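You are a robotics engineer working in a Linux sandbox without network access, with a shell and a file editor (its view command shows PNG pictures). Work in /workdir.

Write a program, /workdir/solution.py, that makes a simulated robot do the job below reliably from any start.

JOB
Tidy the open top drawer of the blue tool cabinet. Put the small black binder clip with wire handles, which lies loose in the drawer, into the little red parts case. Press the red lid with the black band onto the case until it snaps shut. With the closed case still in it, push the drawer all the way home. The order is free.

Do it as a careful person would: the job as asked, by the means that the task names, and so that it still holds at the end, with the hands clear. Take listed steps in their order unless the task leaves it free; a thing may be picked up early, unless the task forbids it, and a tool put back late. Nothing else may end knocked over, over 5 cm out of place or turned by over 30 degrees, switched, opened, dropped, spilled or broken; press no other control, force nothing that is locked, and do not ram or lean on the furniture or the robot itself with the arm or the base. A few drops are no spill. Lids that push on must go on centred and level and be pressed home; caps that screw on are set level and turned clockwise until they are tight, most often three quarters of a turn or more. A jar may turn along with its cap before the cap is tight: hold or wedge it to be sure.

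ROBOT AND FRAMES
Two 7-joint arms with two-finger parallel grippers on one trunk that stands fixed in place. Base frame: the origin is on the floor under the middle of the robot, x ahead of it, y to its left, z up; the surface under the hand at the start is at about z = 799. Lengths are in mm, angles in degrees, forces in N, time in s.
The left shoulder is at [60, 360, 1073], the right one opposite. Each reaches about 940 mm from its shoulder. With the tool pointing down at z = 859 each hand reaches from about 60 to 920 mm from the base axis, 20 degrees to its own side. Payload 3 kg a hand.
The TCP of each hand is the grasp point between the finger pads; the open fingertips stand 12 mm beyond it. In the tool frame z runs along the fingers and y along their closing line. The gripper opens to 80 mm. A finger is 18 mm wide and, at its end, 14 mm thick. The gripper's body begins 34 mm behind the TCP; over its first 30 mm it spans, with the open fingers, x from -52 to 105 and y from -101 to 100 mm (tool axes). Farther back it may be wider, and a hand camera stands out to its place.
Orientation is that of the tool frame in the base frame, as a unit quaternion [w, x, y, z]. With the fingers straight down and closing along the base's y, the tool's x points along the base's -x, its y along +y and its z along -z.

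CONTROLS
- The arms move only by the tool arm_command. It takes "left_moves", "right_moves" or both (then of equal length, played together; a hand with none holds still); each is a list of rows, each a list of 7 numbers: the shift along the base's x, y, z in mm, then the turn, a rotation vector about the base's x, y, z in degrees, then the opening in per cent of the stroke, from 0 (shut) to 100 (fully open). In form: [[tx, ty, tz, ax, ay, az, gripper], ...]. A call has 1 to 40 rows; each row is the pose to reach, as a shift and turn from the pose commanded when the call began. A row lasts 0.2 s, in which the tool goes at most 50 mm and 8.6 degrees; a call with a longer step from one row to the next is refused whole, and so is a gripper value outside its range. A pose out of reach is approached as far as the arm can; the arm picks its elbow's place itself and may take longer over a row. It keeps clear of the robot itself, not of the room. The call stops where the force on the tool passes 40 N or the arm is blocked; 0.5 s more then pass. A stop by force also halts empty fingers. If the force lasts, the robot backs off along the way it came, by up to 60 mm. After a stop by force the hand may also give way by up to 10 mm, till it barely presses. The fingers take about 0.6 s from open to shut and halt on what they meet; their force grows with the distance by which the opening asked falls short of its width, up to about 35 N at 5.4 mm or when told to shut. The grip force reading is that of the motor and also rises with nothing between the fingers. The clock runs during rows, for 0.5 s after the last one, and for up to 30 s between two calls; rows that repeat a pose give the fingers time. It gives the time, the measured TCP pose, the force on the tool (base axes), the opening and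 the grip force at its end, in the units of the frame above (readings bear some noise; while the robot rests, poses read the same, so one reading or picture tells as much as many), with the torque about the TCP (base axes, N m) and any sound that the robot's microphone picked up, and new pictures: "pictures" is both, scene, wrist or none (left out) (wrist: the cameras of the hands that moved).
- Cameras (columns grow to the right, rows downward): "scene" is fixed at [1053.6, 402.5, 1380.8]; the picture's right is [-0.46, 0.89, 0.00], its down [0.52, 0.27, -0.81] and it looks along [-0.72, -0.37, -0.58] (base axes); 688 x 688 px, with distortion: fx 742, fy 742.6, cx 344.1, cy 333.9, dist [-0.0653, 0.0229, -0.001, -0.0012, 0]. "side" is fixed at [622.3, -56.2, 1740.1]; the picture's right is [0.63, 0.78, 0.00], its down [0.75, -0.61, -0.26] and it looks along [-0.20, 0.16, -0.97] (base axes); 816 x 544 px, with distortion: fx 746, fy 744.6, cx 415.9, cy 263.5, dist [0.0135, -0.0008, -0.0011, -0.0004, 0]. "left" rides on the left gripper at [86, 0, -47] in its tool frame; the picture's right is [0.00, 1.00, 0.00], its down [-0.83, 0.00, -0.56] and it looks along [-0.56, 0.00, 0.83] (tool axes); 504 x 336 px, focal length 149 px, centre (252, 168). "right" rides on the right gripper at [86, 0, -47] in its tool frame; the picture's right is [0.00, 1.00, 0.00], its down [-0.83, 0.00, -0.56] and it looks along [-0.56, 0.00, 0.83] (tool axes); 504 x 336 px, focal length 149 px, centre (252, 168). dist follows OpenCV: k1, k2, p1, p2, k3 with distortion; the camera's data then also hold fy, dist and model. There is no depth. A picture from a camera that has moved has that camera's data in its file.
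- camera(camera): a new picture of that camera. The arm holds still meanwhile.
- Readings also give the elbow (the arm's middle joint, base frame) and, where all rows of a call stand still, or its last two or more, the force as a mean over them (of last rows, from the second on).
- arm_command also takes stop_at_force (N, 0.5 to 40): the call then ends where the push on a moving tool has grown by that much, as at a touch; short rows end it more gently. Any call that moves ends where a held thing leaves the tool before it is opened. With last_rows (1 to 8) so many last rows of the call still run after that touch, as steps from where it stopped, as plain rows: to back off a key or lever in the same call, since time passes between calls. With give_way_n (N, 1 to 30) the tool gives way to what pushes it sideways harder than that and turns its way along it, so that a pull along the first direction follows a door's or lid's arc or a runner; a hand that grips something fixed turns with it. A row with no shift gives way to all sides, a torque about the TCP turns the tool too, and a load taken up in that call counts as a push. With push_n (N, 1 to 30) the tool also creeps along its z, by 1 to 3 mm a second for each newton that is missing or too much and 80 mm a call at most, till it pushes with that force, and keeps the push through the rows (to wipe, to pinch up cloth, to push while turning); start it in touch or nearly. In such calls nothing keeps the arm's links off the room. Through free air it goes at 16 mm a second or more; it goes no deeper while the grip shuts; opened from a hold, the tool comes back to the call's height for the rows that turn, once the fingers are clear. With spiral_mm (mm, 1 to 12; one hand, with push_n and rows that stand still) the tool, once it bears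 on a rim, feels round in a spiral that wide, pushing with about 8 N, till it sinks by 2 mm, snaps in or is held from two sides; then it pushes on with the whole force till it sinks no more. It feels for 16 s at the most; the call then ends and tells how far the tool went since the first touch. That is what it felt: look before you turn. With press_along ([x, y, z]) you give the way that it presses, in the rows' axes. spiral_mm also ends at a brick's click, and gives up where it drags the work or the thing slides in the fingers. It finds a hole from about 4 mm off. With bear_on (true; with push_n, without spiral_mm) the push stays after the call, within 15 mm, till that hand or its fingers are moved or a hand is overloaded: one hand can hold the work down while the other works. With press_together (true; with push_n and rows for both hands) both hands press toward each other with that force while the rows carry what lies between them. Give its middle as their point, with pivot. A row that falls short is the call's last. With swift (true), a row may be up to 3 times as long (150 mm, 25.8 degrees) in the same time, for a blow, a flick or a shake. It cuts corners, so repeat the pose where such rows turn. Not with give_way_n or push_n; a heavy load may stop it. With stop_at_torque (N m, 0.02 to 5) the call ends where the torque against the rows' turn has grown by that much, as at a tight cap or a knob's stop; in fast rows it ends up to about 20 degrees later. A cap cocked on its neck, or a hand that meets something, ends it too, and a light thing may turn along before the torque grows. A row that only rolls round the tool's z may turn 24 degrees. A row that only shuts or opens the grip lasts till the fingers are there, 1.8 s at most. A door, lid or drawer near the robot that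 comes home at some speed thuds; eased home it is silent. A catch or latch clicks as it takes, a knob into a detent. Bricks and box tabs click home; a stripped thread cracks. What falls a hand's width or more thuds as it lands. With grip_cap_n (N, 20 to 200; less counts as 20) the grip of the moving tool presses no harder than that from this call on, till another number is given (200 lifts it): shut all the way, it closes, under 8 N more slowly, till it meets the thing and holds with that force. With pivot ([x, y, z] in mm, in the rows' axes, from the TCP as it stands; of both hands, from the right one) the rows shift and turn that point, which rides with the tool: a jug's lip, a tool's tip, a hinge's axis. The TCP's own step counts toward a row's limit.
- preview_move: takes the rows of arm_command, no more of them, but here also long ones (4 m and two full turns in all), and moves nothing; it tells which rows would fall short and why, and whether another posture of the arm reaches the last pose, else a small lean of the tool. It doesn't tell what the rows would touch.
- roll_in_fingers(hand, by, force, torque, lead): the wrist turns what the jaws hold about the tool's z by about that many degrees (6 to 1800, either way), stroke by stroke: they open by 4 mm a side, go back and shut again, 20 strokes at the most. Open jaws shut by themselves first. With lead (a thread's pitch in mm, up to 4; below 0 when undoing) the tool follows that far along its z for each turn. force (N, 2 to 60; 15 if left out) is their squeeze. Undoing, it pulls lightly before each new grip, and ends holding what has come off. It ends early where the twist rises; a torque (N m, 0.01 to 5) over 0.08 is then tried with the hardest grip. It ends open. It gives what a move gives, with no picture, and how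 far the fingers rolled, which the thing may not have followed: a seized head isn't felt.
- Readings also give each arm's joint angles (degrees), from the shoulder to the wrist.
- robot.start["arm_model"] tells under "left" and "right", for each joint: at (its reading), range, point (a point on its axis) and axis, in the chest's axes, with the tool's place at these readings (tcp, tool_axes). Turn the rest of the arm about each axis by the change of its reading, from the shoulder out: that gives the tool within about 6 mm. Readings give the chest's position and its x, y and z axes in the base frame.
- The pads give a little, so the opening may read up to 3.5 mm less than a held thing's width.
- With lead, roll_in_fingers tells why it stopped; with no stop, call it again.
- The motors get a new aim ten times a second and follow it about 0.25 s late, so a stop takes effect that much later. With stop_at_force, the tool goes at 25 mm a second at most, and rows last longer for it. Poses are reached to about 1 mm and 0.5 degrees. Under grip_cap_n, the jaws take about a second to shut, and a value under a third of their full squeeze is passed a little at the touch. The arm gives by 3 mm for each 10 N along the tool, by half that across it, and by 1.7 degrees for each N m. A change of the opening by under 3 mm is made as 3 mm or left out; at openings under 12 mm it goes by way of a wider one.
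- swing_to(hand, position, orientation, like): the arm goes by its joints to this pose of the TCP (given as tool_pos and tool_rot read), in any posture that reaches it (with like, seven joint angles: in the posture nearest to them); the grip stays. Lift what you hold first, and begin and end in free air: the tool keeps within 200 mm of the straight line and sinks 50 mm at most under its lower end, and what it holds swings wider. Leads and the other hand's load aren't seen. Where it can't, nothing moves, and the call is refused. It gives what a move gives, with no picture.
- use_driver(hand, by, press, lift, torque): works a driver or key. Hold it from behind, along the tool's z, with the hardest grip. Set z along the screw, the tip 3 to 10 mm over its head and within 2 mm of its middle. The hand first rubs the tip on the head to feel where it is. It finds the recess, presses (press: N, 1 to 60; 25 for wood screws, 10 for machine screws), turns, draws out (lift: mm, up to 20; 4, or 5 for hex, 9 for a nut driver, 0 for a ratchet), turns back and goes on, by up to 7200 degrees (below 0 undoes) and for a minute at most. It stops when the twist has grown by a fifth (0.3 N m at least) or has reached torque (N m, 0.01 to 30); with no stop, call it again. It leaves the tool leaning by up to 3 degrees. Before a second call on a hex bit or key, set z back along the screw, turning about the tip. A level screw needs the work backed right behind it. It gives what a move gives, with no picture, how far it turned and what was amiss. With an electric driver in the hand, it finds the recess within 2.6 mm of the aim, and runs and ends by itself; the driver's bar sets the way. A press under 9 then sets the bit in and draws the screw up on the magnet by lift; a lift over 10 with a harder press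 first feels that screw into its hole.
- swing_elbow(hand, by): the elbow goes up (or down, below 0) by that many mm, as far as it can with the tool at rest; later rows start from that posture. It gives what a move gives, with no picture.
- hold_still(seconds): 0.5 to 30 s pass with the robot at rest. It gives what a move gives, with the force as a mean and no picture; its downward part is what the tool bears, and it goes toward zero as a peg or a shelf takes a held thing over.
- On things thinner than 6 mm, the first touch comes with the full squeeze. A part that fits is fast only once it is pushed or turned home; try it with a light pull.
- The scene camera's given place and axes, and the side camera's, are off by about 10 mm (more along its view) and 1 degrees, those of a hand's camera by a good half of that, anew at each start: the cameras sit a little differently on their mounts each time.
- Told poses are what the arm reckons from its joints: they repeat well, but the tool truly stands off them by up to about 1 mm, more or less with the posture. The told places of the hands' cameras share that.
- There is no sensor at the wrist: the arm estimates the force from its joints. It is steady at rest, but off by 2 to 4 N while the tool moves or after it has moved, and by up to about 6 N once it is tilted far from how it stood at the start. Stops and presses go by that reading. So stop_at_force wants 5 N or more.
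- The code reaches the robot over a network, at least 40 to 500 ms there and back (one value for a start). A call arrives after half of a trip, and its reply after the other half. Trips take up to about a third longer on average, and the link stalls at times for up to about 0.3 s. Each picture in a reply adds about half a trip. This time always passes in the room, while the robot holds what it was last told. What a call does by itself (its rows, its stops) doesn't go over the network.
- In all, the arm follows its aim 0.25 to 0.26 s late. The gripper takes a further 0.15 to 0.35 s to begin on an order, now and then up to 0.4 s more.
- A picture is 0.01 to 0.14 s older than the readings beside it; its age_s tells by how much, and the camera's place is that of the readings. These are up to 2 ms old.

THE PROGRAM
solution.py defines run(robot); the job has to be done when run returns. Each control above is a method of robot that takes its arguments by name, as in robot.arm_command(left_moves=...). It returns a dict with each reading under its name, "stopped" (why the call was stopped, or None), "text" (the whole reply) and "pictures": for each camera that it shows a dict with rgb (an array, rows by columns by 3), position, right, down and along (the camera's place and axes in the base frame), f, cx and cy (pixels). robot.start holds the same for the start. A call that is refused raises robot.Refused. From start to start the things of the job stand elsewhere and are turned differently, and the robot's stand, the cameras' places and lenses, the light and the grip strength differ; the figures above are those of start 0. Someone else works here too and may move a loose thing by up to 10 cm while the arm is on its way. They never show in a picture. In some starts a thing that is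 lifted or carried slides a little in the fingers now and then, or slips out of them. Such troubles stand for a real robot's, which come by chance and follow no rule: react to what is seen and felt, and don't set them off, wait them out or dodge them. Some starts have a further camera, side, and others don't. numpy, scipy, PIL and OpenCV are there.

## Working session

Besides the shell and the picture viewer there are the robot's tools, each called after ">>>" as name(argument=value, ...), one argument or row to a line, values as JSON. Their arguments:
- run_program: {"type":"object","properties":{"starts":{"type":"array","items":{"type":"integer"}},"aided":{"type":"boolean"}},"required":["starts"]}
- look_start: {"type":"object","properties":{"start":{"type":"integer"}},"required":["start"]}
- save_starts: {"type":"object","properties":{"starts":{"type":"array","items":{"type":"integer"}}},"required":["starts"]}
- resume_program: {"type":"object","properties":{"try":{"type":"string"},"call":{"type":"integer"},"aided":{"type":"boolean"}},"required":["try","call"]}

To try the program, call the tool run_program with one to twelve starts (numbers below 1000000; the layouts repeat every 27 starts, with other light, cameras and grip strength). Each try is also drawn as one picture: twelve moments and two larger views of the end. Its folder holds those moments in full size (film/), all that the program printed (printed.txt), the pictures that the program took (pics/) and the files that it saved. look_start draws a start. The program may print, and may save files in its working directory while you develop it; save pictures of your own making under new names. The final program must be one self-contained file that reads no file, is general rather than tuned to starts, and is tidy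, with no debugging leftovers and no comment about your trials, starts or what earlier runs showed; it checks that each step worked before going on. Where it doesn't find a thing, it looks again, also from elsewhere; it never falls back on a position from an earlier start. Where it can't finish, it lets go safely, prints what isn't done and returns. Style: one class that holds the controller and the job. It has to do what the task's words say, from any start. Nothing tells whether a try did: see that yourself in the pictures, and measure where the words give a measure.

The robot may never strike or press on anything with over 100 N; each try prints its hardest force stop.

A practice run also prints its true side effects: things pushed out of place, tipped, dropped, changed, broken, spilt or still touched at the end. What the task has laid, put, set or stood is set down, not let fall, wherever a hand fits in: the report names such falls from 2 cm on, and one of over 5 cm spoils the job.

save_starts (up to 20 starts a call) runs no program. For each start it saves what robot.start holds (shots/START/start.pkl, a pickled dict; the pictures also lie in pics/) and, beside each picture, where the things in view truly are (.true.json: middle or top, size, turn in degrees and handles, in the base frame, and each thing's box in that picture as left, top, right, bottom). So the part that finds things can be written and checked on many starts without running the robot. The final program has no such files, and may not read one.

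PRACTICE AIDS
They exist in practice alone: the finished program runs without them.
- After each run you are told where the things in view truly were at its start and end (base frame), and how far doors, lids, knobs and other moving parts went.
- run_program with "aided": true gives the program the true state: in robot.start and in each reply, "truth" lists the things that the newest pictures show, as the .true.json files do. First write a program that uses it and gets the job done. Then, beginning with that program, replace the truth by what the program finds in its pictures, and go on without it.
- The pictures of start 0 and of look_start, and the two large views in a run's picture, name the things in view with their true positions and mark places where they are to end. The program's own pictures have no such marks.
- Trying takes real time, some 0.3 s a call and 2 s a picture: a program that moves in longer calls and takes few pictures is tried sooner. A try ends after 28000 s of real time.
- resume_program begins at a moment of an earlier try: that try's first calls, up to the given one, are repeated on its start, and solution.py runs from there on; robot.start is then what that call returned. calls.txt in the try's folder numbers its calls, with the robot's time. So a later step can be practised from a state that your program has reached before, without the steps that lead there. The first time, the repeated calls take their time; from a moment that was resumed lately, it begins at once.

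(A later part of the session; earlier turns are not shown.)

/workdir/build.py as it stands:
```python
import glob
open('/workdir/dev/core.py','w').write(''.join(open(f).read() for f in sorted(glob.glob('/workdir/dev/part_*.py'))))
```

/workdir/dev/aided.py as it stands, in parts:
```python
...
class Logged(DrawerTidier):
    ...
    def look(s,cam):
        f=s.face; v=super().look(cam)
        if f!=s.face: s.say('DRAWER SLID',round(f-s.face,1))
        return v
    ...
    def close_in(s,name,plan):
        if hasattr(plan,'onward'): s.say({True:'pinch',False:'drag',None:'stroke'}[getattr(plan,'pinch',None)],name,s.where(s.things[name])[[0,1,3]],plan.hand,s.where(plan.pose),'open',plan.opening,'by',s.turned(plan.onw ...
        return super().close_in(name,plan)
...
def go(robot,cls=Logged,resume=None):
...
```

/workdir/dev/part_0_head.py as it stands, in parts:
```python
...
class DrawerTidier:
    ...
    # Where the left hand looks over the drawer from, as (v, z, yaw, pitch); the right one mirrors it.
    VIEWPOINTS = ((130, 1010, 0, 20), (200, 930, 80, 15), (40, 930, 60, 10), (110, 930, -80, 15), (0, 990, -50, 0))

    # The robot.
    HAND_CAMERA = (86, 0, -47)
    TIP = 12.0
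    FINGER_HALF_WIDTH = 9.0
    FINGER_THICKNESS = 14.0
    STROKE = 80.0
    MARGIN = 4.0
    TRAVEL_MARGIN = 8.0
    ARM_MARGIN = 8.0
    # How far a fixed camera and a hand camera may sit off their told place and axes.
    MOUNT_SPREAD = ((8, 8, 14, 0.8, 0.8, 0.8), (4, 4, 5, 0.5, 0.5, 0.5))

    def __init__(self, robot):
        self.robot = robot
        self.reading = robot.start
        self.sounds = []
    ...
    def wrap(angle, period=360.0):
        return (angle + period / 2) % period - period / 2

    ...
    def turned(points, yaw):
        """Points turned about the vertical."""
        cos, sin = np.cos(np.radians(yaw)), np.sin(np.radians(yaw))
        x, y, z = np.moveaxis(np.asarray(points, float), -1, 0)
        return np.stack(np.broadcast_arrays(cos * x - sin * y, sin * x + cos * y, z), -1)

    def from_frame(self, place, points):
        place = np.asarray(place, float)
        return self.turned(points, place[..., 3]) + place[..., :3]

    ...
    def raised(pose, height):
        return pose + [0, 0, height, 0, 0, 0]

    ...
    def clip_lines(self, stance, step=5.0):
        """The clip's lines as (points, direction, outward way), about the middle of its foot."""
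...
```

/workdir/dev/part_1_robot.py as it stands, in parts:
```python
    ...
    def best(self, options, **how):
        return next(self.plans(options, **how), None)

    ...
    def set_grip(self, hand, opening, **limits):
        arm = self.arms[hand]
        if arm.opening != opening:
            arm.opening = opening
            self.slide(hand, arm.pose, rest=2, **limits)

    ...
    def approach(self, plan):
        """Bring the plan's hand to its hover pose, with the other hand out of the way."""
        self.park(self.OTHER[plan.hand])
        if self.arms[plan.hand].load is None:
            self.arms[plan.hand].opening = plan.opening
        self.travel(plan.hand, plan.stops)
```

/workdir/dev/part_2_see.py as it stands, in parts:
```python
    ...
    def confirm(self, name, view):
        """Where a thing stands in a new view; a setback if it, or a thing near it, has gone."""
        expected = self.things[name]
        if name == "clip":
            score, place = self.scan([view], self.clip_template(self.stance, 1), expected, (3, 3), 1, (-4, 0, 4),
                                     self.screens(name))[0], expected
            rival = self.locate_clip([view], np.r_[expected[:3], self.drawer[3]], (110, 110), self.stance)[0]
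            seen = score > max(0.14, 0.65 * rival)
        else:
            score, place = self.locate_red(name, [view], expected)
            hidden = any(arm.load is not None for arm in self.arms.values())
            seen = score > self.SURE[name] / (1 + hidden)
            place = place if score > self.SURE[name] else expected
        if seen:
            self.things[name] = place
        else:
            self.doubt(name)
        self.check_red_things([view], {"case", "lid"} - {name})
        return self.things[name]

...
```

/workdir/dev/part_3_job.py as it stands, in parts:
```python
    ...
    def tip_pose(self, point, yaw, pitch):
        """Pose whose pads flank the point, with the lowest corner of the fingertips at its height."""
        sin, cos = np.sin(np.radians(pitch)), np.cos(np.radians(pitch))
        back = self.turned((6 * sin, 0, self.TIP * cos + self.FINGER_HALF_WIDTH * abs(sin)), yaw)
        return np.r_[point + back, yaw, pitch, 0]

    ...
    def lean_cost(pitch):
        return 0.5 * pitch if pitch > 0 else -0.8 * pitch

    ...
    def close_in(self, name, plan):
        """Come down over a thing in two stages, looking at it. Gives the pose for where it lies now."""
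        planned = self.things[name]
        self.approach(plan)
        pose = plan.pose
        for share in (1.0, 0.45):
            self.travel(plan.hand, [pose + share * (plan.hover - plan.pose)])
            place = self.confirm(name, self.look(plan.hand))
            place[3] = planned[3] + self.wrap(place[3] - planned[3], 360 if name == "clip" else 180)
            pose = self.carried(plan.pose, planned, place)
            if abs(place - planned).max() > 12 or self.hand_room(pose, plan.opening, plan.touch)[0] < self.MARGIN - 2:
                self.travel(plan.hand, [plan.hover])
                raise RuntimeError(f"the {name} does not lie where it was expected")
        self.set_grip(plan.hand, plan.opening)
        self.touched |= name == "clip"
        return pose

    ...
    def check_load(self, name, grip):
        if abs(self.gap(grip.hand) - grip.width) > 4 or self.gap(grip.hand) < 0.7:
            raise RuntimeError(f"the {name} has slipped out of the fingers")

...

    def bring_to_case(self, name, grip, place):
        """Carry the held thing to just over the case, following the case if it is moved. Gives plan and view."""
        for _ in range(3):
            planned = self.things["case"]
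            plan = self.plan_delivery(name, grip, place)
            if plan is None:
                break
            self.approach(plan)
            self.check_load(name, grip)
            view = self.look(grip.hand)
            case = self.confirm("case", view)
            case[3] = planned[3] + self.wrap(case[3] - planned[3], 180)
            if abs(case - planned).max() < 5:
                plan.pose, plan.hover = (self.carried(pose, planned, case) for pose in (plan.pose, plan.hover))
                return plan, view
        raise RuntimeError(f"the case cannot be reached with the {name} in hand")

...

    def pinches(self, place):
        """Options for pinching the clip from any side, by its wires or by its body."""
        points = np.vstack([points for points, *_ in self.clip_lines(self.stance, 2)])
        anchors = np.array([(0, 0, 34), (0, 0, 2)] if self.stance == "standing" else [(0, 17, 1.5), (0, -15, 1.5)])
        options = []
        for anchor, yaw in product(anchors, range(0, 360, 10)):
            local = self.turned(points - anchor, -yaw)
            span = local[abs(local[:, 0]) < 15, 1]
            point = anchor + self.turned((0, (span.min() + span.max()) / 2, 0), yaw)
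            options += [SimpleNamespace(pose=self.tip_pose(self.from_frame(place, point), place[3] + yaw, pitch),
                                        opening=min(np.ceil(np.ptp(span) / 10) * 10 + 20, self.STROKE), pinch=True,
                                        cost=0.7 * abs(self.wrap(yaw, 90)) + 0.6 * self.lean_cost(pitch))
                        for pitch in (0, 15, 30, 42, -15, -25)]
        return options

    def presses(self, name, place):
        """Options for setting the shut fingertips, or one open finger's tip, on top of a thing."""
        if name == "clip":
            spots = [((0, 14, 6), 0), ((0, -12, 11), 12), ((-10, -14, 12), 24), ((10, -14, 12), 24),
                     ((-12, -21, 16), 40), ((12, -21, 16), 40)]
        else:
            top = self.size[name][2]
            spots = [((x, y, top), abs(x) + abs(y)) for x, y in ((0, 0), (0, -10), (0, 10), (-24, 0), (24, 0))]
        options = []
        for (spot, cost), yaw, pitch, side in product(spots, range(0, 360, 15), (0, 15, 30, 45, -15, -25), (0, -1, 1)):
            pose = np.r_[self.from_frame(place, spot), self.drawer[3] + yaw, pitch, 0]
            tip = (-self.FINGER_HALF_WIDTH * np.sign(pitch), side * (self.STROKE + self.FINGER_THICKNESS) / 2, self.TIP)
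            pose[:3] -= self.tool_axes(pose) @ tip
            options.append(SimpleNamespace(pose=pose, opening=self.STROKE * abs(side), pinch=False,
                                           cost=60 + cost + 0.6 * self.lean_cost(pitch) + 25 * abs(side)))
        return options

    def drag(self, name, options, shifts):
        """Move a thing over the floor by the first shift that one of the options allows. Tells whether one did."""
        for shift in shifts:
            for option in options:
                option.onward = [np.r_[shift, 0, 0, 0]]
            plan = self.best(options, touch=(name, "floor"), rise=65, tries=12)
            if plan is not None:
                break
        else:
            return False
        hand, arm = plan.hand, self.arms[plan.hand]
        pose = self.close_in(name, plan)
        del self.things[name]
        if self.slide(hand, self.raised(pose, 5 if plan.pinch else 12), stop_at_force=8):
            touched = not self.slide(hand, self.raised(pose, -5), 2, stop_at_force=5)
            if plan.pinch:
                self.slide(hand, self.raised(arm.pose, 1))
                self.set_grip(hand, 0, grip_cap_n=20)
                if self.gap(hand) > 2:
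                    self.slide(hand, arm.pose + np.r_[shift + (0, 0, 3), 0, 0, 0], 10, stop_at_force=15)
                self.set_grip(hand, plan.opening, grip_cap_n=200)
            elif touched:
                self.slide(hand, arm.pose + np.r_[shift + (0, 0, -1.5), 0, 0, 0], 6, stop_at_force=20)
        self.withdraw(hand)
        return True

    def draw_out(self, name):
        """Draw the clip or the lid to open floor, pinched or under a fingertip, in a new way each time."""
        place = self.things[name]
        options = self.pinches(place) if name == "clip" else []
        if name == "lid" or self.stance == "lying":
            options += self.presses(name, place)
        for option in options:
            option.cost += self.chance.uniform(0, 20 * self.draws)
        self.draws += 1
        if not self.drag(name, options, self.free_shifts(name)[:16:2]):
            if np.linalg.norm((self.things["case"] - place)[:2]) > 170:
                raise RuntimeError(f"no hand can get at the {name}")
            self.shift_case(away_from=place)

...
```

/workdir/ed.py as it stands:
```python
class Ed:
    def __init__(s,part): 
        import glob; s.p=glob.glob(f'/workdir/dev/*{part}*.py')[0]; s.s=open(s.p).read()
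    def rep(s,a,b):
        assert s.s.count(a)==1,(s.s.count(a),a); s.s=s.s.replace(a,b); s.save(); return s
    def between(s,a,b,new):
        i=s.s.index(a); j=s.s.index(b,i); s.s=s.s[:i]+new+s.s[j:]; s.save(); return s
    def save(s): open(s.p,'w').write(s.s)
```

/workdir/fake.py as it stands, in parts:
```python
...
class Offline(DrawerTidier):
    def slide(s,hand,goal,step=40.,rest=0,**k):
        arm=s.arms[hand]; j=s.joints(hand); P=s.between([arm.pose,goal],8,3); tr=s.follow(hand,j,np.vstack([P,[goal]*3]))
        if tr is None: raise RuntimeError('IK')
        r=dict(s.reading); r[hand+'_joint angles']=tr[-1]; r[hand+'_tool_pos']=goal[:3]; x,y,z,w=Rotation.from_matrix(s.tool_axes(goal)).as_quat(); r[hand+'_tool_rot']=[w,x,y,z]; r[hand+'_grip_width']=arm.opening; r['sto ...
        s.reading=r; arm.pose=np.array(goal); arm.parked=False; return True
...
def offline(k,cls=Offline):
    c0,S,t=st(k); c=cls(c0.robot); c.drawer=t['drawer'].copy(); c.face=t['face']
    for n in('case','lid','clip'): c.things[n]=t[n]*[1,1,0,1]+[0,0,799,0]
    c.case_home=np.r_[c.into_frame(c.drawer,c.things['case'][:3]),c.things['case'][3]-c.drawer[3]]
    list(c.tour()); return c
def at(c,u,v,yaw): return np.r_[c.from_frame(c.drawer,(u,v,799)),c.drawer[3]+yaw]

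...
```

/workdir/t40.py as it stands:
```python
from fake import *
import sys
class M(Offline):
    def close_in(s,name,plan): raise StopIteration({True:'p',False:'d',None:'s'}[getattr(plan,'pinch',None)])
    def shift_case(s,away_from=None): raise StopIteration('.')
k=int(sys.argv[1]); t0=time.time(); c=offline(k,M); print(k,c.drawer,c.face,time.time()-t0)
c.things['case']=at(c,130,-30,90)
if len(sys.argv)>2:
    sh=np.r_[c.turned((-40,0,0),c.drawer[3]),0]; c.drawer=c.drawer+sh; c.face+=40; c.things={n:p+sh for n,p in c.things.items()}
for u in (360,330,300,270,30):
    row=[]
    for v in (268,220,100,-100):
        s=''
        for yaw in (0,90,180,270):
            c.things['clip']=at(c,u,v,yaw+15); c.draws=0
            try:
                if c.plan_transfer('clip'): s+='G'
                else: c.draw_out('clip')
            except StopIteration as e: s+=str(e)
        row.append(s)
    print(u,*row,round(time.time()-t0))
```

```bash
cd /workdir && python3 - <<'EOF'
from ed import Ed
e=Ed('2_see')
e.rep('''            place = place if score > self.SURE[name] else expected
''','''            place = expected if hidden and score < 0.75 and abs(place - expected).max() < 8 else place
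''')
e=Ed('3_job')
e.rep('''            self.approach(plan)
            self.check_load(name, grip)
            view = self.look(grip.hand)
''','''            self.approach(self.plan_peek(plan) or plan)
            self.check_load(name, grip)
            view = self.look(grip.hand)
''')
e.rep('''    def bring_to_case(self, name, grip, place):
        """Carry the held thing to just over the case, following the case if it is moved. Gives plan and view."""''','''    def plan_peek(self, plan):
        """A stop beside a plan's hover pose, from where the load does not hide what lies under it."""
        shifts = [np.r_[self.turned(shift, plan.pose[3]), 0, 0, 0]
                  for shift in ((65, 0, 6), (45, 40, 6), (45, -40, 6), (0, 60, 6), (0, -60, 6), (35, 0, 12))]
        options = [SimpleNamespace(pose=plan.hover + shift, opening=plan.opening, cost=8 * rank,
                                   onward=[-shift, plan.pose - plan.hover - shift]) for rank, shift in enumerate(shifts)]
        return self.best(options, touch=plan.touch, hands=(plan.hand,), load=self.arms[plan.hand].load)

    def bring_to_case(self, name, grip, place):
        """Carry the held thing to near the case's mouth, following the case if it is moved. Gives plan and view."""''')
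e.between('    def pinches(self, place):','        options = []\n        for (spot, cost), yaw, pitch, side in product','''    def pinches(self, place):
        """Options for pinching the clip. Along its length the jaws halt early, or its wedge would shoot out."""
        points = np.vstack([points for points, *_ in self.clip_lines(self.stance, 2)])
        anchors = np.array([(0, 0, 34), (0, 0, 2)] if self.stance == "standing" else [(0, 19, 1.5), (0, -15, 1.5)])
        options = []
        for anchor, yaw in product(anchors, range(0, 360, 10)):
            local = self.turned(points - anchor, -yaw)
            span = local[abs(local[:, 0]) < 15, 1]
            point = anchor + self.turned((0, (span.min() + span.max()) / 2, 0), yaw)
            skew, across = abs(self.wrap(yaw, 90)), abs(self.wrap(yaw, 180)) > 45
            options += [SimpleNamespace(pose=self.tip_pose(self.from_frame(place, point), place[3] + yaw, pitch),
                                        opening=min(np.ceil(np.ptp(span) / 10) * 10 + 20, self.STROKE),
                                        pinch=0 if across else np.ptp(span) - 6,
                                        cost=(skew if across else 35 + 2 * skew) + 0.6 * self.lean_cost(pitch))
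                        for pitch in (0, 15, 30, 42, -15, -25, -30)]
        return options

    def presses(self, name, place):
        """Options for setting the shut fingertips, or one open finger's tip, on top of a thing."""
        if name == "clip":
            spots = [((0, 14, 6), 0), ((0, 1, 8), 8), ((0, -12, 11), 18)]
            spots += [((side * x, y, z), cost) for side in (-1, 1)
                      for x, y, z, cost in ((6, -14, 12, 30), (7, -1, 8, 30), (11, -4, 8, 70), (8, -21, 16, 70))]
        else:
            top = self.size[name][2]
            spots = [((x, y, top), abs(x) + abs(y)) for x, y in ((0, 0), (0, -10), (0, 10), (-24, 0), (24, 0))]
''')
e.rep("range(0, 360, 15), (0, 15, 30, 45, -15, -25), (0, -1, 1)):","range(0, 360, 15), self.LEANS, (0, -1, 1)):")
e.rep("""opening=self.STROKE * abs(side), pinch=False,
                                           cost=60 + cost + 0.6 * self.lean_cost(pitch) + 25 * abs(side)))""","""opening=self.STROKE * abs(side), pinch=None,
                                           cost=30 + cost + 0.6 * self.lean_cost(pitch) + 12 * abs(side)))""")
e.rep("for pitch in (0, 15, 30, 42, -15, -25, -30)]","for pitch in self.LEANS]")
e.rep('''        if self.slide(hand, self.raised(pose, 5 if plan.pinch else 12), stop_at_force=8):
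            touched = not self.slide(hand, self.raised(pose, -5), 2, stop_at_force=5)
            if plan.pinch:
                self.slide(hand, self.raised(arm.pose, 1))
                self.set_grip(hand, 0, grip_cap_n=20)
''','''        if self.slide(hand, self.raised(pose, 12 if plan.pinch is None else 5), stop_at_force=8):
            touched = not self.slide(hand, self.raised(pose, -5), 2, stop_at_force=5)
            if plan.pinch is not None:
                self.slide(hand, self.raised(arm.pose, 0.7))
                self.set_grip(hand, plan.pinch, grip_cap_n=20)
''')
e.rep("self.chance.uniform(0, 20 * self.draws)","self.chance.uniform(0, min(15 * self.draws, 60))")
Ed('0_head').rep("    STROKE = 80.0\n","    STROKE = 80.0\n    LEANS = (0, 15, 30, 44, 58, -15, -24, -30)\n")
s=open('dev/aided.py').read()
s=s.replace("{True:'pinch',False:'drag',None:'stroke'}[getattr(plan,'pinch',None)]","('stroke' if not hasattr(plan,'pinch') else 'drag' if plan.pinch is None else 'pinch%d'%plan.pinch)")
open('dev/aided.py','w').write(s)
s=open('t40.py').read().replace("{True:'p',False:'d',None:'s'}[getattr(plan,'pinch',None)]","'s' if not hasattr(plan,'pinch') else 'd' if plan.pinch is None else 'p' if plan.pinch==0 else 'L'")
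open('t40.py','w').write(s)
EOF
python3 build.py; cat > solution.py <<'EOF'
import sys; sys.path.insert(0,'/workdir/dev')
import aided
def run(robot): aided.go(robot)
EOF
cat > t45.py <<'EOF'
from fake import *
class M(Offline):
    def close_in(s,name,plan):
        tip=plan.pose[:3]
        raise StopIteration('%s %s cost %d hand %s pitch %d open %d'%('drag' if plan.pinch is None else 'pinch%d'%plan.pinch,plan.hand,plan.cost,round(s.wrap(plan.pose[3]-s.drawer[3])),plan.pose[4],plan.opening))
    def shift_case(s,away_from=None): raise StopIteration('.')
c=offline(int(sys.argv[1]),M)
for u,v,yaw in((16,64,166),(17,64,0),(27,64,90),(27,64,-90),(30,100,45),(30,100,135),(38,128,-160),(29,261,60),(30,255,-120),(150,283,90),(150,273,0),(150,273,180)):
    c.things['clip']=at(c,u,v,yaw); c.draws=0; t0=time.time()
    try: c.draw_out('clip')
    except (StopIteration,RuntimeError) as e: print(u,v,yaw,e,round(time.time()-t0))
EOF
(python3 t45.py 5 > o1.txt 2>&1 & python3 t45.py 0 > o2.txt 2>&1; wait); paste o1.txt o2.txt | expand -t 70
```

```text
16 64 166 drag left cost 86 hand 165 pitch -30 open 80 2              16 64 166 drag left cost 123 hand -165 pitch -24 open 80 3
17 64 0 drag left cost 86 hand 165 pitch -30 open 80 2                17 64 0 drag left cost 123 hand -165 pitch -24 open 80 3
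27 64 90 pinch0 left cost 11 hand -180 pitch -24 open 60 2            27 64 90 drag left cost 119 hand -150 pitch -15 open 80 3
27 64 -90 pinch0 left cost 11 hand 180 pitch -24 open 40 3            27 64 -90 pinch0 left cost 21 hand -170 pitch -24 open 40 7
30 100 45 pinch0 left cost 41 hand 165 pitch -24 open 60 3            30 100 45 drag left cost 119 hand -150 pitch -15 open 80 8
30 100 135 pinch0 left cost 41 hand -165 pitch -24 open 60 3          30 100 135 drag left cost 119 hand -150 pitch -15 open 80 4
38 128 -160 drag left cost 41 hand -180 pitch -24 open 0 3            38 128 -160 drag left cost 112 hand -165 pitch 0 open 80 3
29 261 60 drag left cost 129 hand -75 pitch 58 open 80 3              29 261 60 drag left cost 129 hand -15 pitch 58 open 80 17
30 255 -120 no hand can get at the clip 15                            30 255 -120 no hand can get at the clip 21
150 283 90 drag left cost 43 hand -90 pitch 44 open 0 3               150 283 90 drag left cost 69 hand -90 pitch 30 open 0 3
150 273 0 pinch0 left cost 13 hand -90 pitch 44 open 60 3             150 273 0 pinch0 left cost 7 hand 90 pitch -15 open 60 3
150 273 180 pinch0 left cost 13 hand -90 pitch 44 open 40 3           150 273 180 pinch0 left cost 7 hand 90 pitch -15 open 40 3
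```

>>> run_program(
  starts=[12,13,14,16,17,18,19,34,32,37],
  aided=true,
)

```text
start 12: the program ran to its end; ended at 2958 s after 1110 calls; force stops 0; side effects: none; picture: runs/022_start12/film.png
truly, at the start (base frame, mm): binder clip middle [558.0, 136.0, 807.0], turned -43.0 degrees; red fuse case middle [654.0, 45.0, 819.0], turned -15.0 degrees; top tool cabinet drawer middle [566.0, 70.0, 841.0], slid to 330.0 (shut 0.0, open 375.0); lab oven heat dial middle [593.0, -183.0, 1032.0], turned to 0.0 degrees (shut 0.0, open 270.0); fuse case lid middle [481.0, -57.0, 806.0], turned 45.0 degrees; lab oven door middle [716.0, -85.0, 1315.0], turned to 0.0 degrees (shut 0.0, open 110.0)
truly, at the end (base frame, mm): binder clip middle [616.0, 138.0, 807.0], turned -43.0 degrees; red fuse case middle [654.0, 44.0, 819.0], turned -16.0 degrees; top tool cabinet drawer middle [566.0, 70.0, 841.0], slid to 329.9 (shut 0.0, open 375.0)
truly, parts that move: top tool cabinet drawer slides from 0 (shut) to 375 (open) mm: 330 at the start, 329.9 to 330 on the way, 329.9 at the end; lab oven heat dial turns from 0 (shut) to 270 (open) degrees: 0 at the start, 0 to 0 on the way, 0 at the end; lab oven door turns from 0 (shut) to 110 (open) degrees: 0 at the start, 0 to 0 on the way, 0 at the end
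Not done: putting the clip into the case, snapping the lid shut, leaving the shut case in its place, pushing the drawer home | setbacks 3 leant 0 cpu 492 s

start 13: the program ran to its end; ended at 266 s after 137 calls; force stops 0; side effects: none; picture: runs/022_start13/film.png
truly, at the start (base frame, mm): binder clip middle [542.0, 114.0, 807.0], turned -177.0 degrees; red fuse case middle [702.0, 125.0, 819.0], turned 5.0 degrees; top tool cabinet drawer middle [551.0, 0.0, 841.0], slid to 330.0 (shut 0.0, open 375.0); lab oven heat dial middle [749.0, -160.0, 1032.0], turned to -0.0 degrees (shut 0.0, open 270.0); lab oven door middle [766.0, -3.0, 1315.0], turned to 0.0 degrees (shut 0.0, open 110.0); fuse case lid middle [580.0, -150.0, 806.0], turned 90.0 degrees
truly, at the end (base frame, mm): red fuse case middle [1033.0, 125.0, 819.0], turned 5.0 degrees; top tool cabinet drawer middle [881.0, 0.0, 841.0], slid to 0.0 (shut 0.0, open 375.0); lab oven heat dial middle [749.0, -160.0, 1032.0], turned to -0.0 degrees (shut 0.0, open 270.0); second tool cabinet drawer middle [881.0, 0.0, 694.0], slid to 0.0 (shut 0.0, open 375.0); fuse case lid middle [1033.0, 125.0, 846.0], turned -175.0 degrees; lab oven door middle [766.0, -3.0, 1315.0], turned to 0.0 degrees (shut 0.0, open 110.0); third tool cabinet drawer middle [881.0, 0.0, 547.0], slid to 0.0 (shut 0.0, open 375.0)
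truly, parts that move: top tool cabinet drawer slides from 0 (shut) to 375 (open) mm: 330 at the start, 0 to 370.4 on the way, 0 at the end; lab oven heat dial turns from 0 (shut) to 270 (open) degrees: -0 at the start, -0 to -0 on the way, -0 at the end; lab oven door turns from 0 (shut) to 110 (open) degrees: 0 at the start, 0 to 0 on the way, 0 at the end; second tool cabinet drawer slides from 0 (shut) to 375 (open) mm: 0 at the start, 0 to 0 on the way, 0 at the end; third tool cabinet drawer slides from 0 (shut) to 375 (open) mm: 0 at the start, 0 to 0 on the way, 0 at the end
The job is done. | setbacks 1 leant 0 cpu 34 s

start 14: the program ran to its end; ended at 175 s after 91 calls; force stops 0; side effects: none; picture: runs/022_start14/film.png
truly, at the start (base frame, mm): binder clip middle [805.0, 58.0, 807.0], turned -69.0 degrees; red fuse case middle [671.0, 35.0, 819.0], turned 10.0 degrees; top tool cabinet drawer middle [602.0, 35.0, 841.0], slid to 330.0 (shut 0.0, open 375.0); lab oven heat dial middle [629.0, -219.0, 1032.0], turned to 0.0 degrees (shut 0.0, open 270.0); fuse case lid middle [516.0, -92.0, 806.0], turned 45.0 degrees; lab oven door middle [752.0, -120.0, 1315.0], turned to 0.0 degrees (shut 0.0, open 110.0)
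truly, at the end (base frame, mm): red fuse case middle [909.0, -205.0, 819.0], turned 10.0 degrees; top tool cabinet drawer middle [835.0, -199.0, 841.0], slid to 0.0 (shut 0.0, open 375.0); lab oven heat dial middle [629.0, -219.0, 1032.0], turned to 0.0 degrees (shut 0.0, open 270.0); fuse case lid middle [909.0, -205.0, 846.0], turned 11.0 degrees; second tool cabinet drawer middle [835.0, -199.0, 694.0], slid to 0.0 (shut 0.0, open 375.0); lab oven door middle [752.0, -120.0, 1315.0], turned to 0.0 degrees (shut 0.0, open 110.0); third tool cabinet drawer middle [835.0, -199.0, 547.0], slid to 0.0 (shut 0.0, open 375.0)
truly, parts that move: top tool cabinet drawer slides from 0 (shut) to 375 (open) mm: 330 at the start, 0 to 330 on the way, 0 at the end; lab oven heat dial turns from 0 (shut) to 270 (open) degrees: 0 at the start, 0 to 0 on the way, 0 at the end; lab oven door turns from 0 (shut) to 110 (open) degrees: 0 at the start, 0 to 0 on the way, 0 at the end; second tool cabinet drawer slides from 0 (shut) to 375 (open) mm: 0 at the start, 0 to 0 on the way, 0 at the end; third tool cabinet drawer slides from 0 (shut) to 375 (open) mm: 0 at the start, 0 to 0 on the way, 0 at the end
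The job is done. | setbacks 0 leant 0 cpu 23 s

start 16: the program ran to its end; ended at 267 s after 142 calls; force stops 0; side effects: none; picture: runs/022_start16/film.png
truly, at the start (base frame, mm): binder clip middle [550.0, 21.0, 807.0], turned 69.0 degrees; red fuse case middle [707.0, -81.0, 819.0], turned -44.0 degrees; top tool cabinet drawer middle [602.0, 35.0, 841.0], slid to 330.0 (shut 0.0, open 375.0); lab oven heat dial middle [629.0, -219.0, 1032.0], turned to -0.0 degrees (shut 0.0, open 270.0); lab oven door middle [752.0, -120.0, 1315.0], turned to 0.0 degrees (shut 0.0, open 110.0); fuse case lid middle [516.0, -92.0, 806.0], turned 45.0 degrees
truly, at the end (base frame, mm): red fuse case middle [943.0, -315.0, 819.0], turned -44.0 degrees; top tool cabinet drawer middle [835.0, -199.0, 841.0], slid to 0.0 (shut 0.0, open 375.0); lab oven heat dial middle [629.0, -219.0, 1032.0], turned to -0.0 degrees (shut 0.0, open 270.0); second tool cabinet drawer middle [835.0, -199.0, 694.0], slid to 0.0 (shut 0.0, open 375.0); fuse case lid middle [943.0, -315.0, 846.0], turned 136.0 degrees; lab oven door middle [752.0, -120.0, 1315.0], turned to 0.0 degrees (shut 0.0, open 110.0); third tool cabinet drawer middle [835.0, -199.0, 547.0], slid to 0.0 (shut 0.0, open 375.0)
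truly, parts that move: top tool cabinet drawer slides from 0 (shut) to 375 (open) mm: 330 at the start, 0 to 330 on the way, 0 at the end; lab oven heat dial turns from 0 (shut) to 270 (open) degrees: -0 at the start, -0 to -0 on the way, -0 at the end; lab oven door turns from 0 (shut) to 110 (open) degrees: 0 at the start, 0 to 0 on the way, 0 at the end; second tool cabinet drawer slides from 0 (shut) to 375 (open) mm: 0 at the start, 0 to 0 on the way, 0 at the end; third tool cabinet drawer slides from 0 (shut) to 375 (open) mm: 0 at the start, 0 to 0 on the way, 0 at the end
The job is done. | setbacks 3 leant 0 cpu 32 s

start 17: the program ran to its end; ended at 591 s after 281 calls; force stops 0; side effects: none; picture: runs/022_start17/film.png
truly, at the start (base frame, mm): binder clip middle [566.0, 32.0, 807.0], turned 157.0 degrees; red fuse case middle [688.0, -101.0, 819.0], turned 28.0 degrees; top tool cabinet drawer middle [602.0, 35.0, 841.0], slid to 330.0 (shut 0.0, open 375.0); lab oven heat dial middle [629.0, -219.0, 1032.0], turned to -0.0 degrees (shut 0.0, open 270.0); lab oven door middle [752.0, -120.0, 1315.0], turned to 0.0 degrees (shut 0.0, open 110.0); fuse case lid middle [516.0, -92.0, 806.0], turned 45.0 degrees
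truly, at the end (base frame, mm): binder clip middle [891.0, -331.0, 811.0], turned 121.0 degrees; red fuse case middle [888.0, -333.0, 819.0], turned 30.0 degrees; top tool cabinet drawer middle [835.0, -199.0, 841.0], slid to 0.0 (shut 0.0, open 375.0); lab oven heat dial middle [629.0, -219.0, 1032.0], turned to -0.0 degrees (shut 0.0, open 270.0); second tool cabinet drawer middle [835.0, -199.0, 694.0], slid to 0.0 (shut 0.0, open 375.0); fuse case lid middle [888.0, -333.0, 846.0], turned 30.0 degrees; lab oven door middle [752.0, -120.0, 1315.0], turned to 0.0 degrees (shut 0.0, open 110.0); third tool cabinet drawer middle [835.0, -199.0, 547.0], slid to 0.0 (shut 0.0, open 375.0)
truly, parts that move: top tool cabinet drawer slides from 0 (shut) to 375 (open) mm: 330 at the start, 0 to 371 on the way, 0 at the end; lab oven heat dial turns from 0 (shut) to 270 (open) degrees: -0 at the start, -0 to -0 on the way, -0 at the end; lab oven door turns from 0 (shut) to 110 (open) degrees: 0 at the start, 0 to 0 on the way, 0 at the end; second tool cabinet drawer slides from 0 (shut) to 375 (open) mm: 0 at the start, 0 to 0 on the way, 0 at the end; third tool cabinet drawer slides from 0 (shut) to 375 (open) mm: 0 at the start, 0 to 0 on the way, 0 at the end
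The job is done. | setbacks 1 leant 0 cpu 121 s

start 18: the program ran to its end; ended at 230 s after 110 calls; force stops 0; side effects: none; picture: runs/022_start18/film.png
truly, at the start (base frame, mm): binder clip middle [515.0, -78.0, 807.0], turned -172.0 degrees; red fuse case middle [465.0, 130.0, 819.0], turned -31.0 degrees; top tool cabinet drawer middle [401.0, -50.0, 841.0], slid to 330.0 (shut 0.0, open 375.0); lab oven heat dial middle [599.0, -210.0, 1032.0], turned to 0.0 degrees (shut 0.0, open 270.0); lab oven door middle [616.0, -53.0, 1315.0], turned to 0.0 degrees (shut 0.0, open 110.0); fuse case lid middle [430.0, -200.0, 806.0], turned 90.0 degrees
truly, at the end (base frame, mm): binder clip middle [801.0, 131.0, 811.0], turned 58.0 degrees; red fuse case middle [802.0, 131.0, 819.0], turned -31.0 degrees; top tool cabinet drawer middle [731.0, -50.0, 841.0], slid to 0.0 (shut 0.0, open 375.0); lab oven heat dial middle [599.0, -210.0, 1032.0], turned to 0.0 degrees (shut 0.0, open 270.0); fuse case lid middle [802.0, 131.0, 846.0], turned -31.0 degrees; second tool cabinet drawer middle [731.0, -50.0, 694.0], slid to 0.0 (shut 0.0, open 375.0); lab oven door middle [616.0, -53.0, 1315.0], turned to 0.0 degrees (shut 0.0, open 110.0); third tool cabinet drawer middle [731.0, -50.0, 547.0], slid to 0.0 (shut 0.0, open 375.0)
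truly, parts that move: top tool cabinet drawer slides from 0 (shut) to 375 (open) mm: 330 at the start, 0 to 330 on the way, 0 at the end; lab oven heat dial turns from 0 (shut) to 270 (open) degrees: 0 at the start, 0 to 0 on the way, 0 at the end; lab oven door turns from 0 (shut) to 110 (open) degrees: 0 at the start, 0 to 0 on the way, 0 at the end; second tool cabinet drawer slides from 0 (shut) to 375 (open) mm: 0 at the start, 0 to 0 on the way, 0 at the end; third tool cabinet drawer slides from 0 (shut) to 375 (open) mm: 0 at the start, 0 to 0 on the way, 0 at the end
The job is done. | setbacks 0 leant 0 cpu 34 s

start 19: the program ran to its end; ended at 300 s after 131 calls; force stops 0; side effects: none; picture: runs/022_start19/film.png
truly, at the start (base frame, mm): binder clip middle [472.0, 9.0, 807.0], turned 131.0 degrees; red fuse case middle [697.0, -9.0, 819.0], turned 122.0 degrees; top tool cabinet drawer middle [566.0, -1.0, 841.0], slid to 330.0 (shut 0.0, open 375.0); lab oven heat dial middle [593.0, -254.0, 1032.0], turned to -0.0 degrees (shut 0.0, open 270.0); lab oven door middle [716.0, -156.0, 1315.0], turned to 0.0 degrees (shut 0.0, open 110.0); fuse case lid middle [481.0, -127.0, 806.0], turned 45.0 degrees
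truly, at the end (base frame, mm): top tool cabinet drawer middle [800.0, -234.0, 841.0], slid to 0.0 (shut 0.0, open 375.0); lab oven heat dial middle [593.0, -254.0, 1032.0], turned to -0.0 degrees (shut 0.0, open 270.0); second tool cabinet drawer middle [800.0, -234.0, 694.0], slid to 0.0 (shut 0.0, open 375.0); fuse case lid middle [940.0, -253.0, 846.0], turned 122.0 degrees; lab oven door middle [716.0, -156.0, 1315.0], turned to 0.0 degrees (shut 0.0, open 110.0); third tool cabinet drawer middle [800.0, -234.0, 547.0], slid to 0.0 (shut 0.0, open 375.0)
truly, parts that move: top tool cabinet drawer slides from 0 (shut) to 375 (open) mm: 330 at the start, -0 to 330 on the way, 0 at the end; lab oven heat dial turns from 0 (shut) to 270 (open) degrees: -0 at the start, -0 to -0 on the way, -0 at the end; lab oven door turns from 0 (shut) to 110 (open) degrees: 0 at the start, 0 to 0 on the way, 0 at the end; second tool cabinet drawer slides from 0 (shut) to 375 (open) mm: 0 at the start, 0 to 0 on the way, 0 at the end; third tool cabinet drawer slides from 0 (shut) to 375 (open) mm: 0 at the start, 0 to 0 on the way, 0 at the end
The job is done. | setbacks 0 leant 0 cpu 43 s

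start 34: the program ran to its end; ended at 594 s after 254 calls; force stops 0; side effects: none; picture: runs/022_start34/film.png
truly, at the start (base frame, mm): binder clip middle [368.0, 100.0, 807.0], turned 89.0 degrees; red fuse case middle [544.0, 211.0, 819.0], turned 105.0 degrees; top tool cabinet drawer middle [602.0, -35.0, 841.0], slid to 330.0 (shut 0.0, open 375.0); lab oven heat dial middle [855.0, -8.0, 1032.0], turned to -0.0 degrees (shut 0.0, open 270.0); lab oven door middle [756.0, 115.0, 1315.0], turned to 0.0 degrees (shut 0.0, open 110.0); fuse case lid middle [728.0, -120.0, 806.0], turned 135.0 degrees
truly, at the end (base frame, mm): binder clip middle [775.0, 454.0, 811.0], turned 17.0 degrees; red fuse case middle [775.0, 446.0, 819.0], turned 106.0 degrees; top tool cabinet drawer middle [835.0, 199.0, 841.0], slid to 0.0 (shut 0.0, open 375.0); lab oven heat dial middle [855.0, -8.0, 1032.0], turned to -0.0 degrees (shut 0.0, open 270.0); second tool cabinet drawer middle [835.0, 199.0, 694.0], slid to 0.0 (shut 0.0, open 375.0); lab oven door middle [756.0, 115.0, 1315.0], turned to 0.0 degrees (shut 0.0, open 110.0); fuse case lid middle [775.0, 446.0, 846.0], turned -74.0 degrees; third tool cabinet drawer middle [835.0, 199.0, 547.0], slid to 0.0 (shut 0.0, open 375.0)
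truly, parts that move: top tool cabinet drawer slides from 0 (shut) to 375 (open) mm: 330 at the start, 0 to 369.9 on the way, 0 at the end; lab oven heat dial turns from 0 (shut) to 270 (open) degrees: -0 at the start, -0 to -0 on the way, -0 at the end; lab oven door turns from 0 (shut) to 110 (open) degrees: 0 at the start, 0 to 0 on the way, 0 at the end; second tool cabinet drawer slides from 0 (shut) to 375 (open) mm: 0 at the start, 0 to 0 on the way, 0 at the end; third tool cabinet drawer slides from 0 (shut) to 375 (open) mm: 0 at the start, 0 to 0 on the way, 0 at the end
The job is done. | setbacks 0 leant 0 cpu 96 s

start 32: the program ran to its end; ended at 403 s after 196 calls; force stops 0; side effects: none; picture: runs/022_start32/film.png
truly, at the start (base frame, mm): binder clip middle [437.0, 177.0, 807.0], turned -160.0 degrees; red fuse case middle [643.0, -163.0, 819.0], turned -108.0 degrees; top tool cabinet drawer middle [501.0, 50.0, 841.0], slid to 330.0 (shut 0.0, open 375.0); lab oven door middle [716.0, 47.0, 1315.0], turned to 0.0 degrees (shut 0.0, open 110.0); lab oven heat dial middle [699.0, -110.0, 1032.0], turned to -0.0 degrees (shut 0.0, open 270.0); fuse case lid middle [530.0, -100.0, 806.0], turned 90.0 degrees
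truly, at the end (base frame, mm): top tool cabinet drawer middle [831.0, 50.0, 841.0], slid to 0.0 (shut 0.0, open 375.0); lab oven heat dial middle [699.0, -110.0, 1032.0], turned to -0.0 degrees (shut 0.0, open 270.0); second tool cabinet drawer middle [831.0, 50.0, 694.0], slid to 0.0 (shut 0.0, open 375.0); lab oven door middle [716.0, 47.0, 1315.0], turned to 0.0 degrees (shut 0.0, open 110.0); third tool cabinet drawer middle [831.0, 50.0, 547.0], slid to 0.0 (shut 0.0, open 375.0); fuse case lid middle [981.0, -165.0, 846.0], turned 72.0 degrees
truly, parts that move: top tool cabinet drawer slides from 0 (shut) to 375 (open) mm: 330 at the start, 0 to 370.5 on the way, 0 at the end; lab oven door turns from 0 (shut) to 110 (open) degrees: 0 at the start, 0 to 0 on the way, 0 at the end; lab oven heat dial turns from 0 (shut) to 270 (open) degrees: -0 at the start, -0 to -0 on the way, -0 at the end; second tool cabinet drawer slides from 0 (shut) to 375 (open) mm: 0 at the start, 0 to 0 on the way, 0 at the end; third tool cabinet drawer slides from 0 (shut) to 375 (open) mm: 0 at the start, 0 to 0 on the way, 0 at the end
The job is done. | setbacks 3 leant 0 cpu 69 s

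start 37: the program ran to its end; ended at 180 s after 97 calls; force stops 0; side effects: none; picture: runs/022_start37/film.png
truly, at the start (base frame, mm): binder clip middle [563.0, 136.0, 807.0], turned -147.0 degrees; red fuse case middle [517.0, -62.0, 819.0], turned -129.0 degrees; top tool cabinet drawer middle [401.0, -50.0, 841.0], slid to 330.0 (shut 0.0, open 375.0); lab oven heat dial middle [599.0, -210.0, 1032.0], turned to -0.0 degrees (shut 0.0, open 270.0); lab oven door middle [616.0, -53.0, 1315.0], turned to 0.0 degrees (shut 0.0, open 110.0); fuse case lid middle [430.0, -200.0, 806.0], turned 90.0 degrees
truly, at the end (base frame, mm): red fuse case middle [863.0, -62.0, 819.0], turned -129.0 degrees; top tool cabinet drawer middle [731.0, -50.0, 841.0], slid to 0.0 (shut 0.0, open 375.0); lab oven heat dial middle [599.0, -210.0, 1032.0], turned to -0.0 degrees (shut 0.0, open 270.0); second tool cabinet drawer middle [731.0, -50.0, 694.0], slid to 0.0 (shut 0.0, open 375.0); fuse case lid middle [863.0, -62.0, 846.0], turned 51.0 degrees; lab oven door middle [616.0, -53.0, 1315.0], turned to 0.0 degrees (shut 0.0, open 110.0); third tool cabinet drawer middle [731.0, -50.0, 547.0], slid to 0.0 (shut 0.0, open 375.0)
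truly, parts that move: top tool cabinet drawer slides from 0 (shut) to 375 (open) mm: 330 at the start, -0 to 369.6 on the way, 0 at the end; lab oven heat dial turns from 0 (shut) to 270 (open) degrees: -0 at the start, -0 to -0 on the way, -0 at the end; lab oven door turns from 0 (shut) to 110 (open) degrees: 0 at the start, 0 to 0 on the way, 0 at the end; second tool cabinet drawer slides from 0 (shut) to 375 (open) mm: 0 at the start, 0 to 0 on the way, 0 at the end; third tool cabinet drawer slides from 0 (shut) to 375 (open) mm: 0 at the start, 0 to 0 on the way, 0 at the end
The job is done. | setbacks 0 leant 0 cpu 22 s
```

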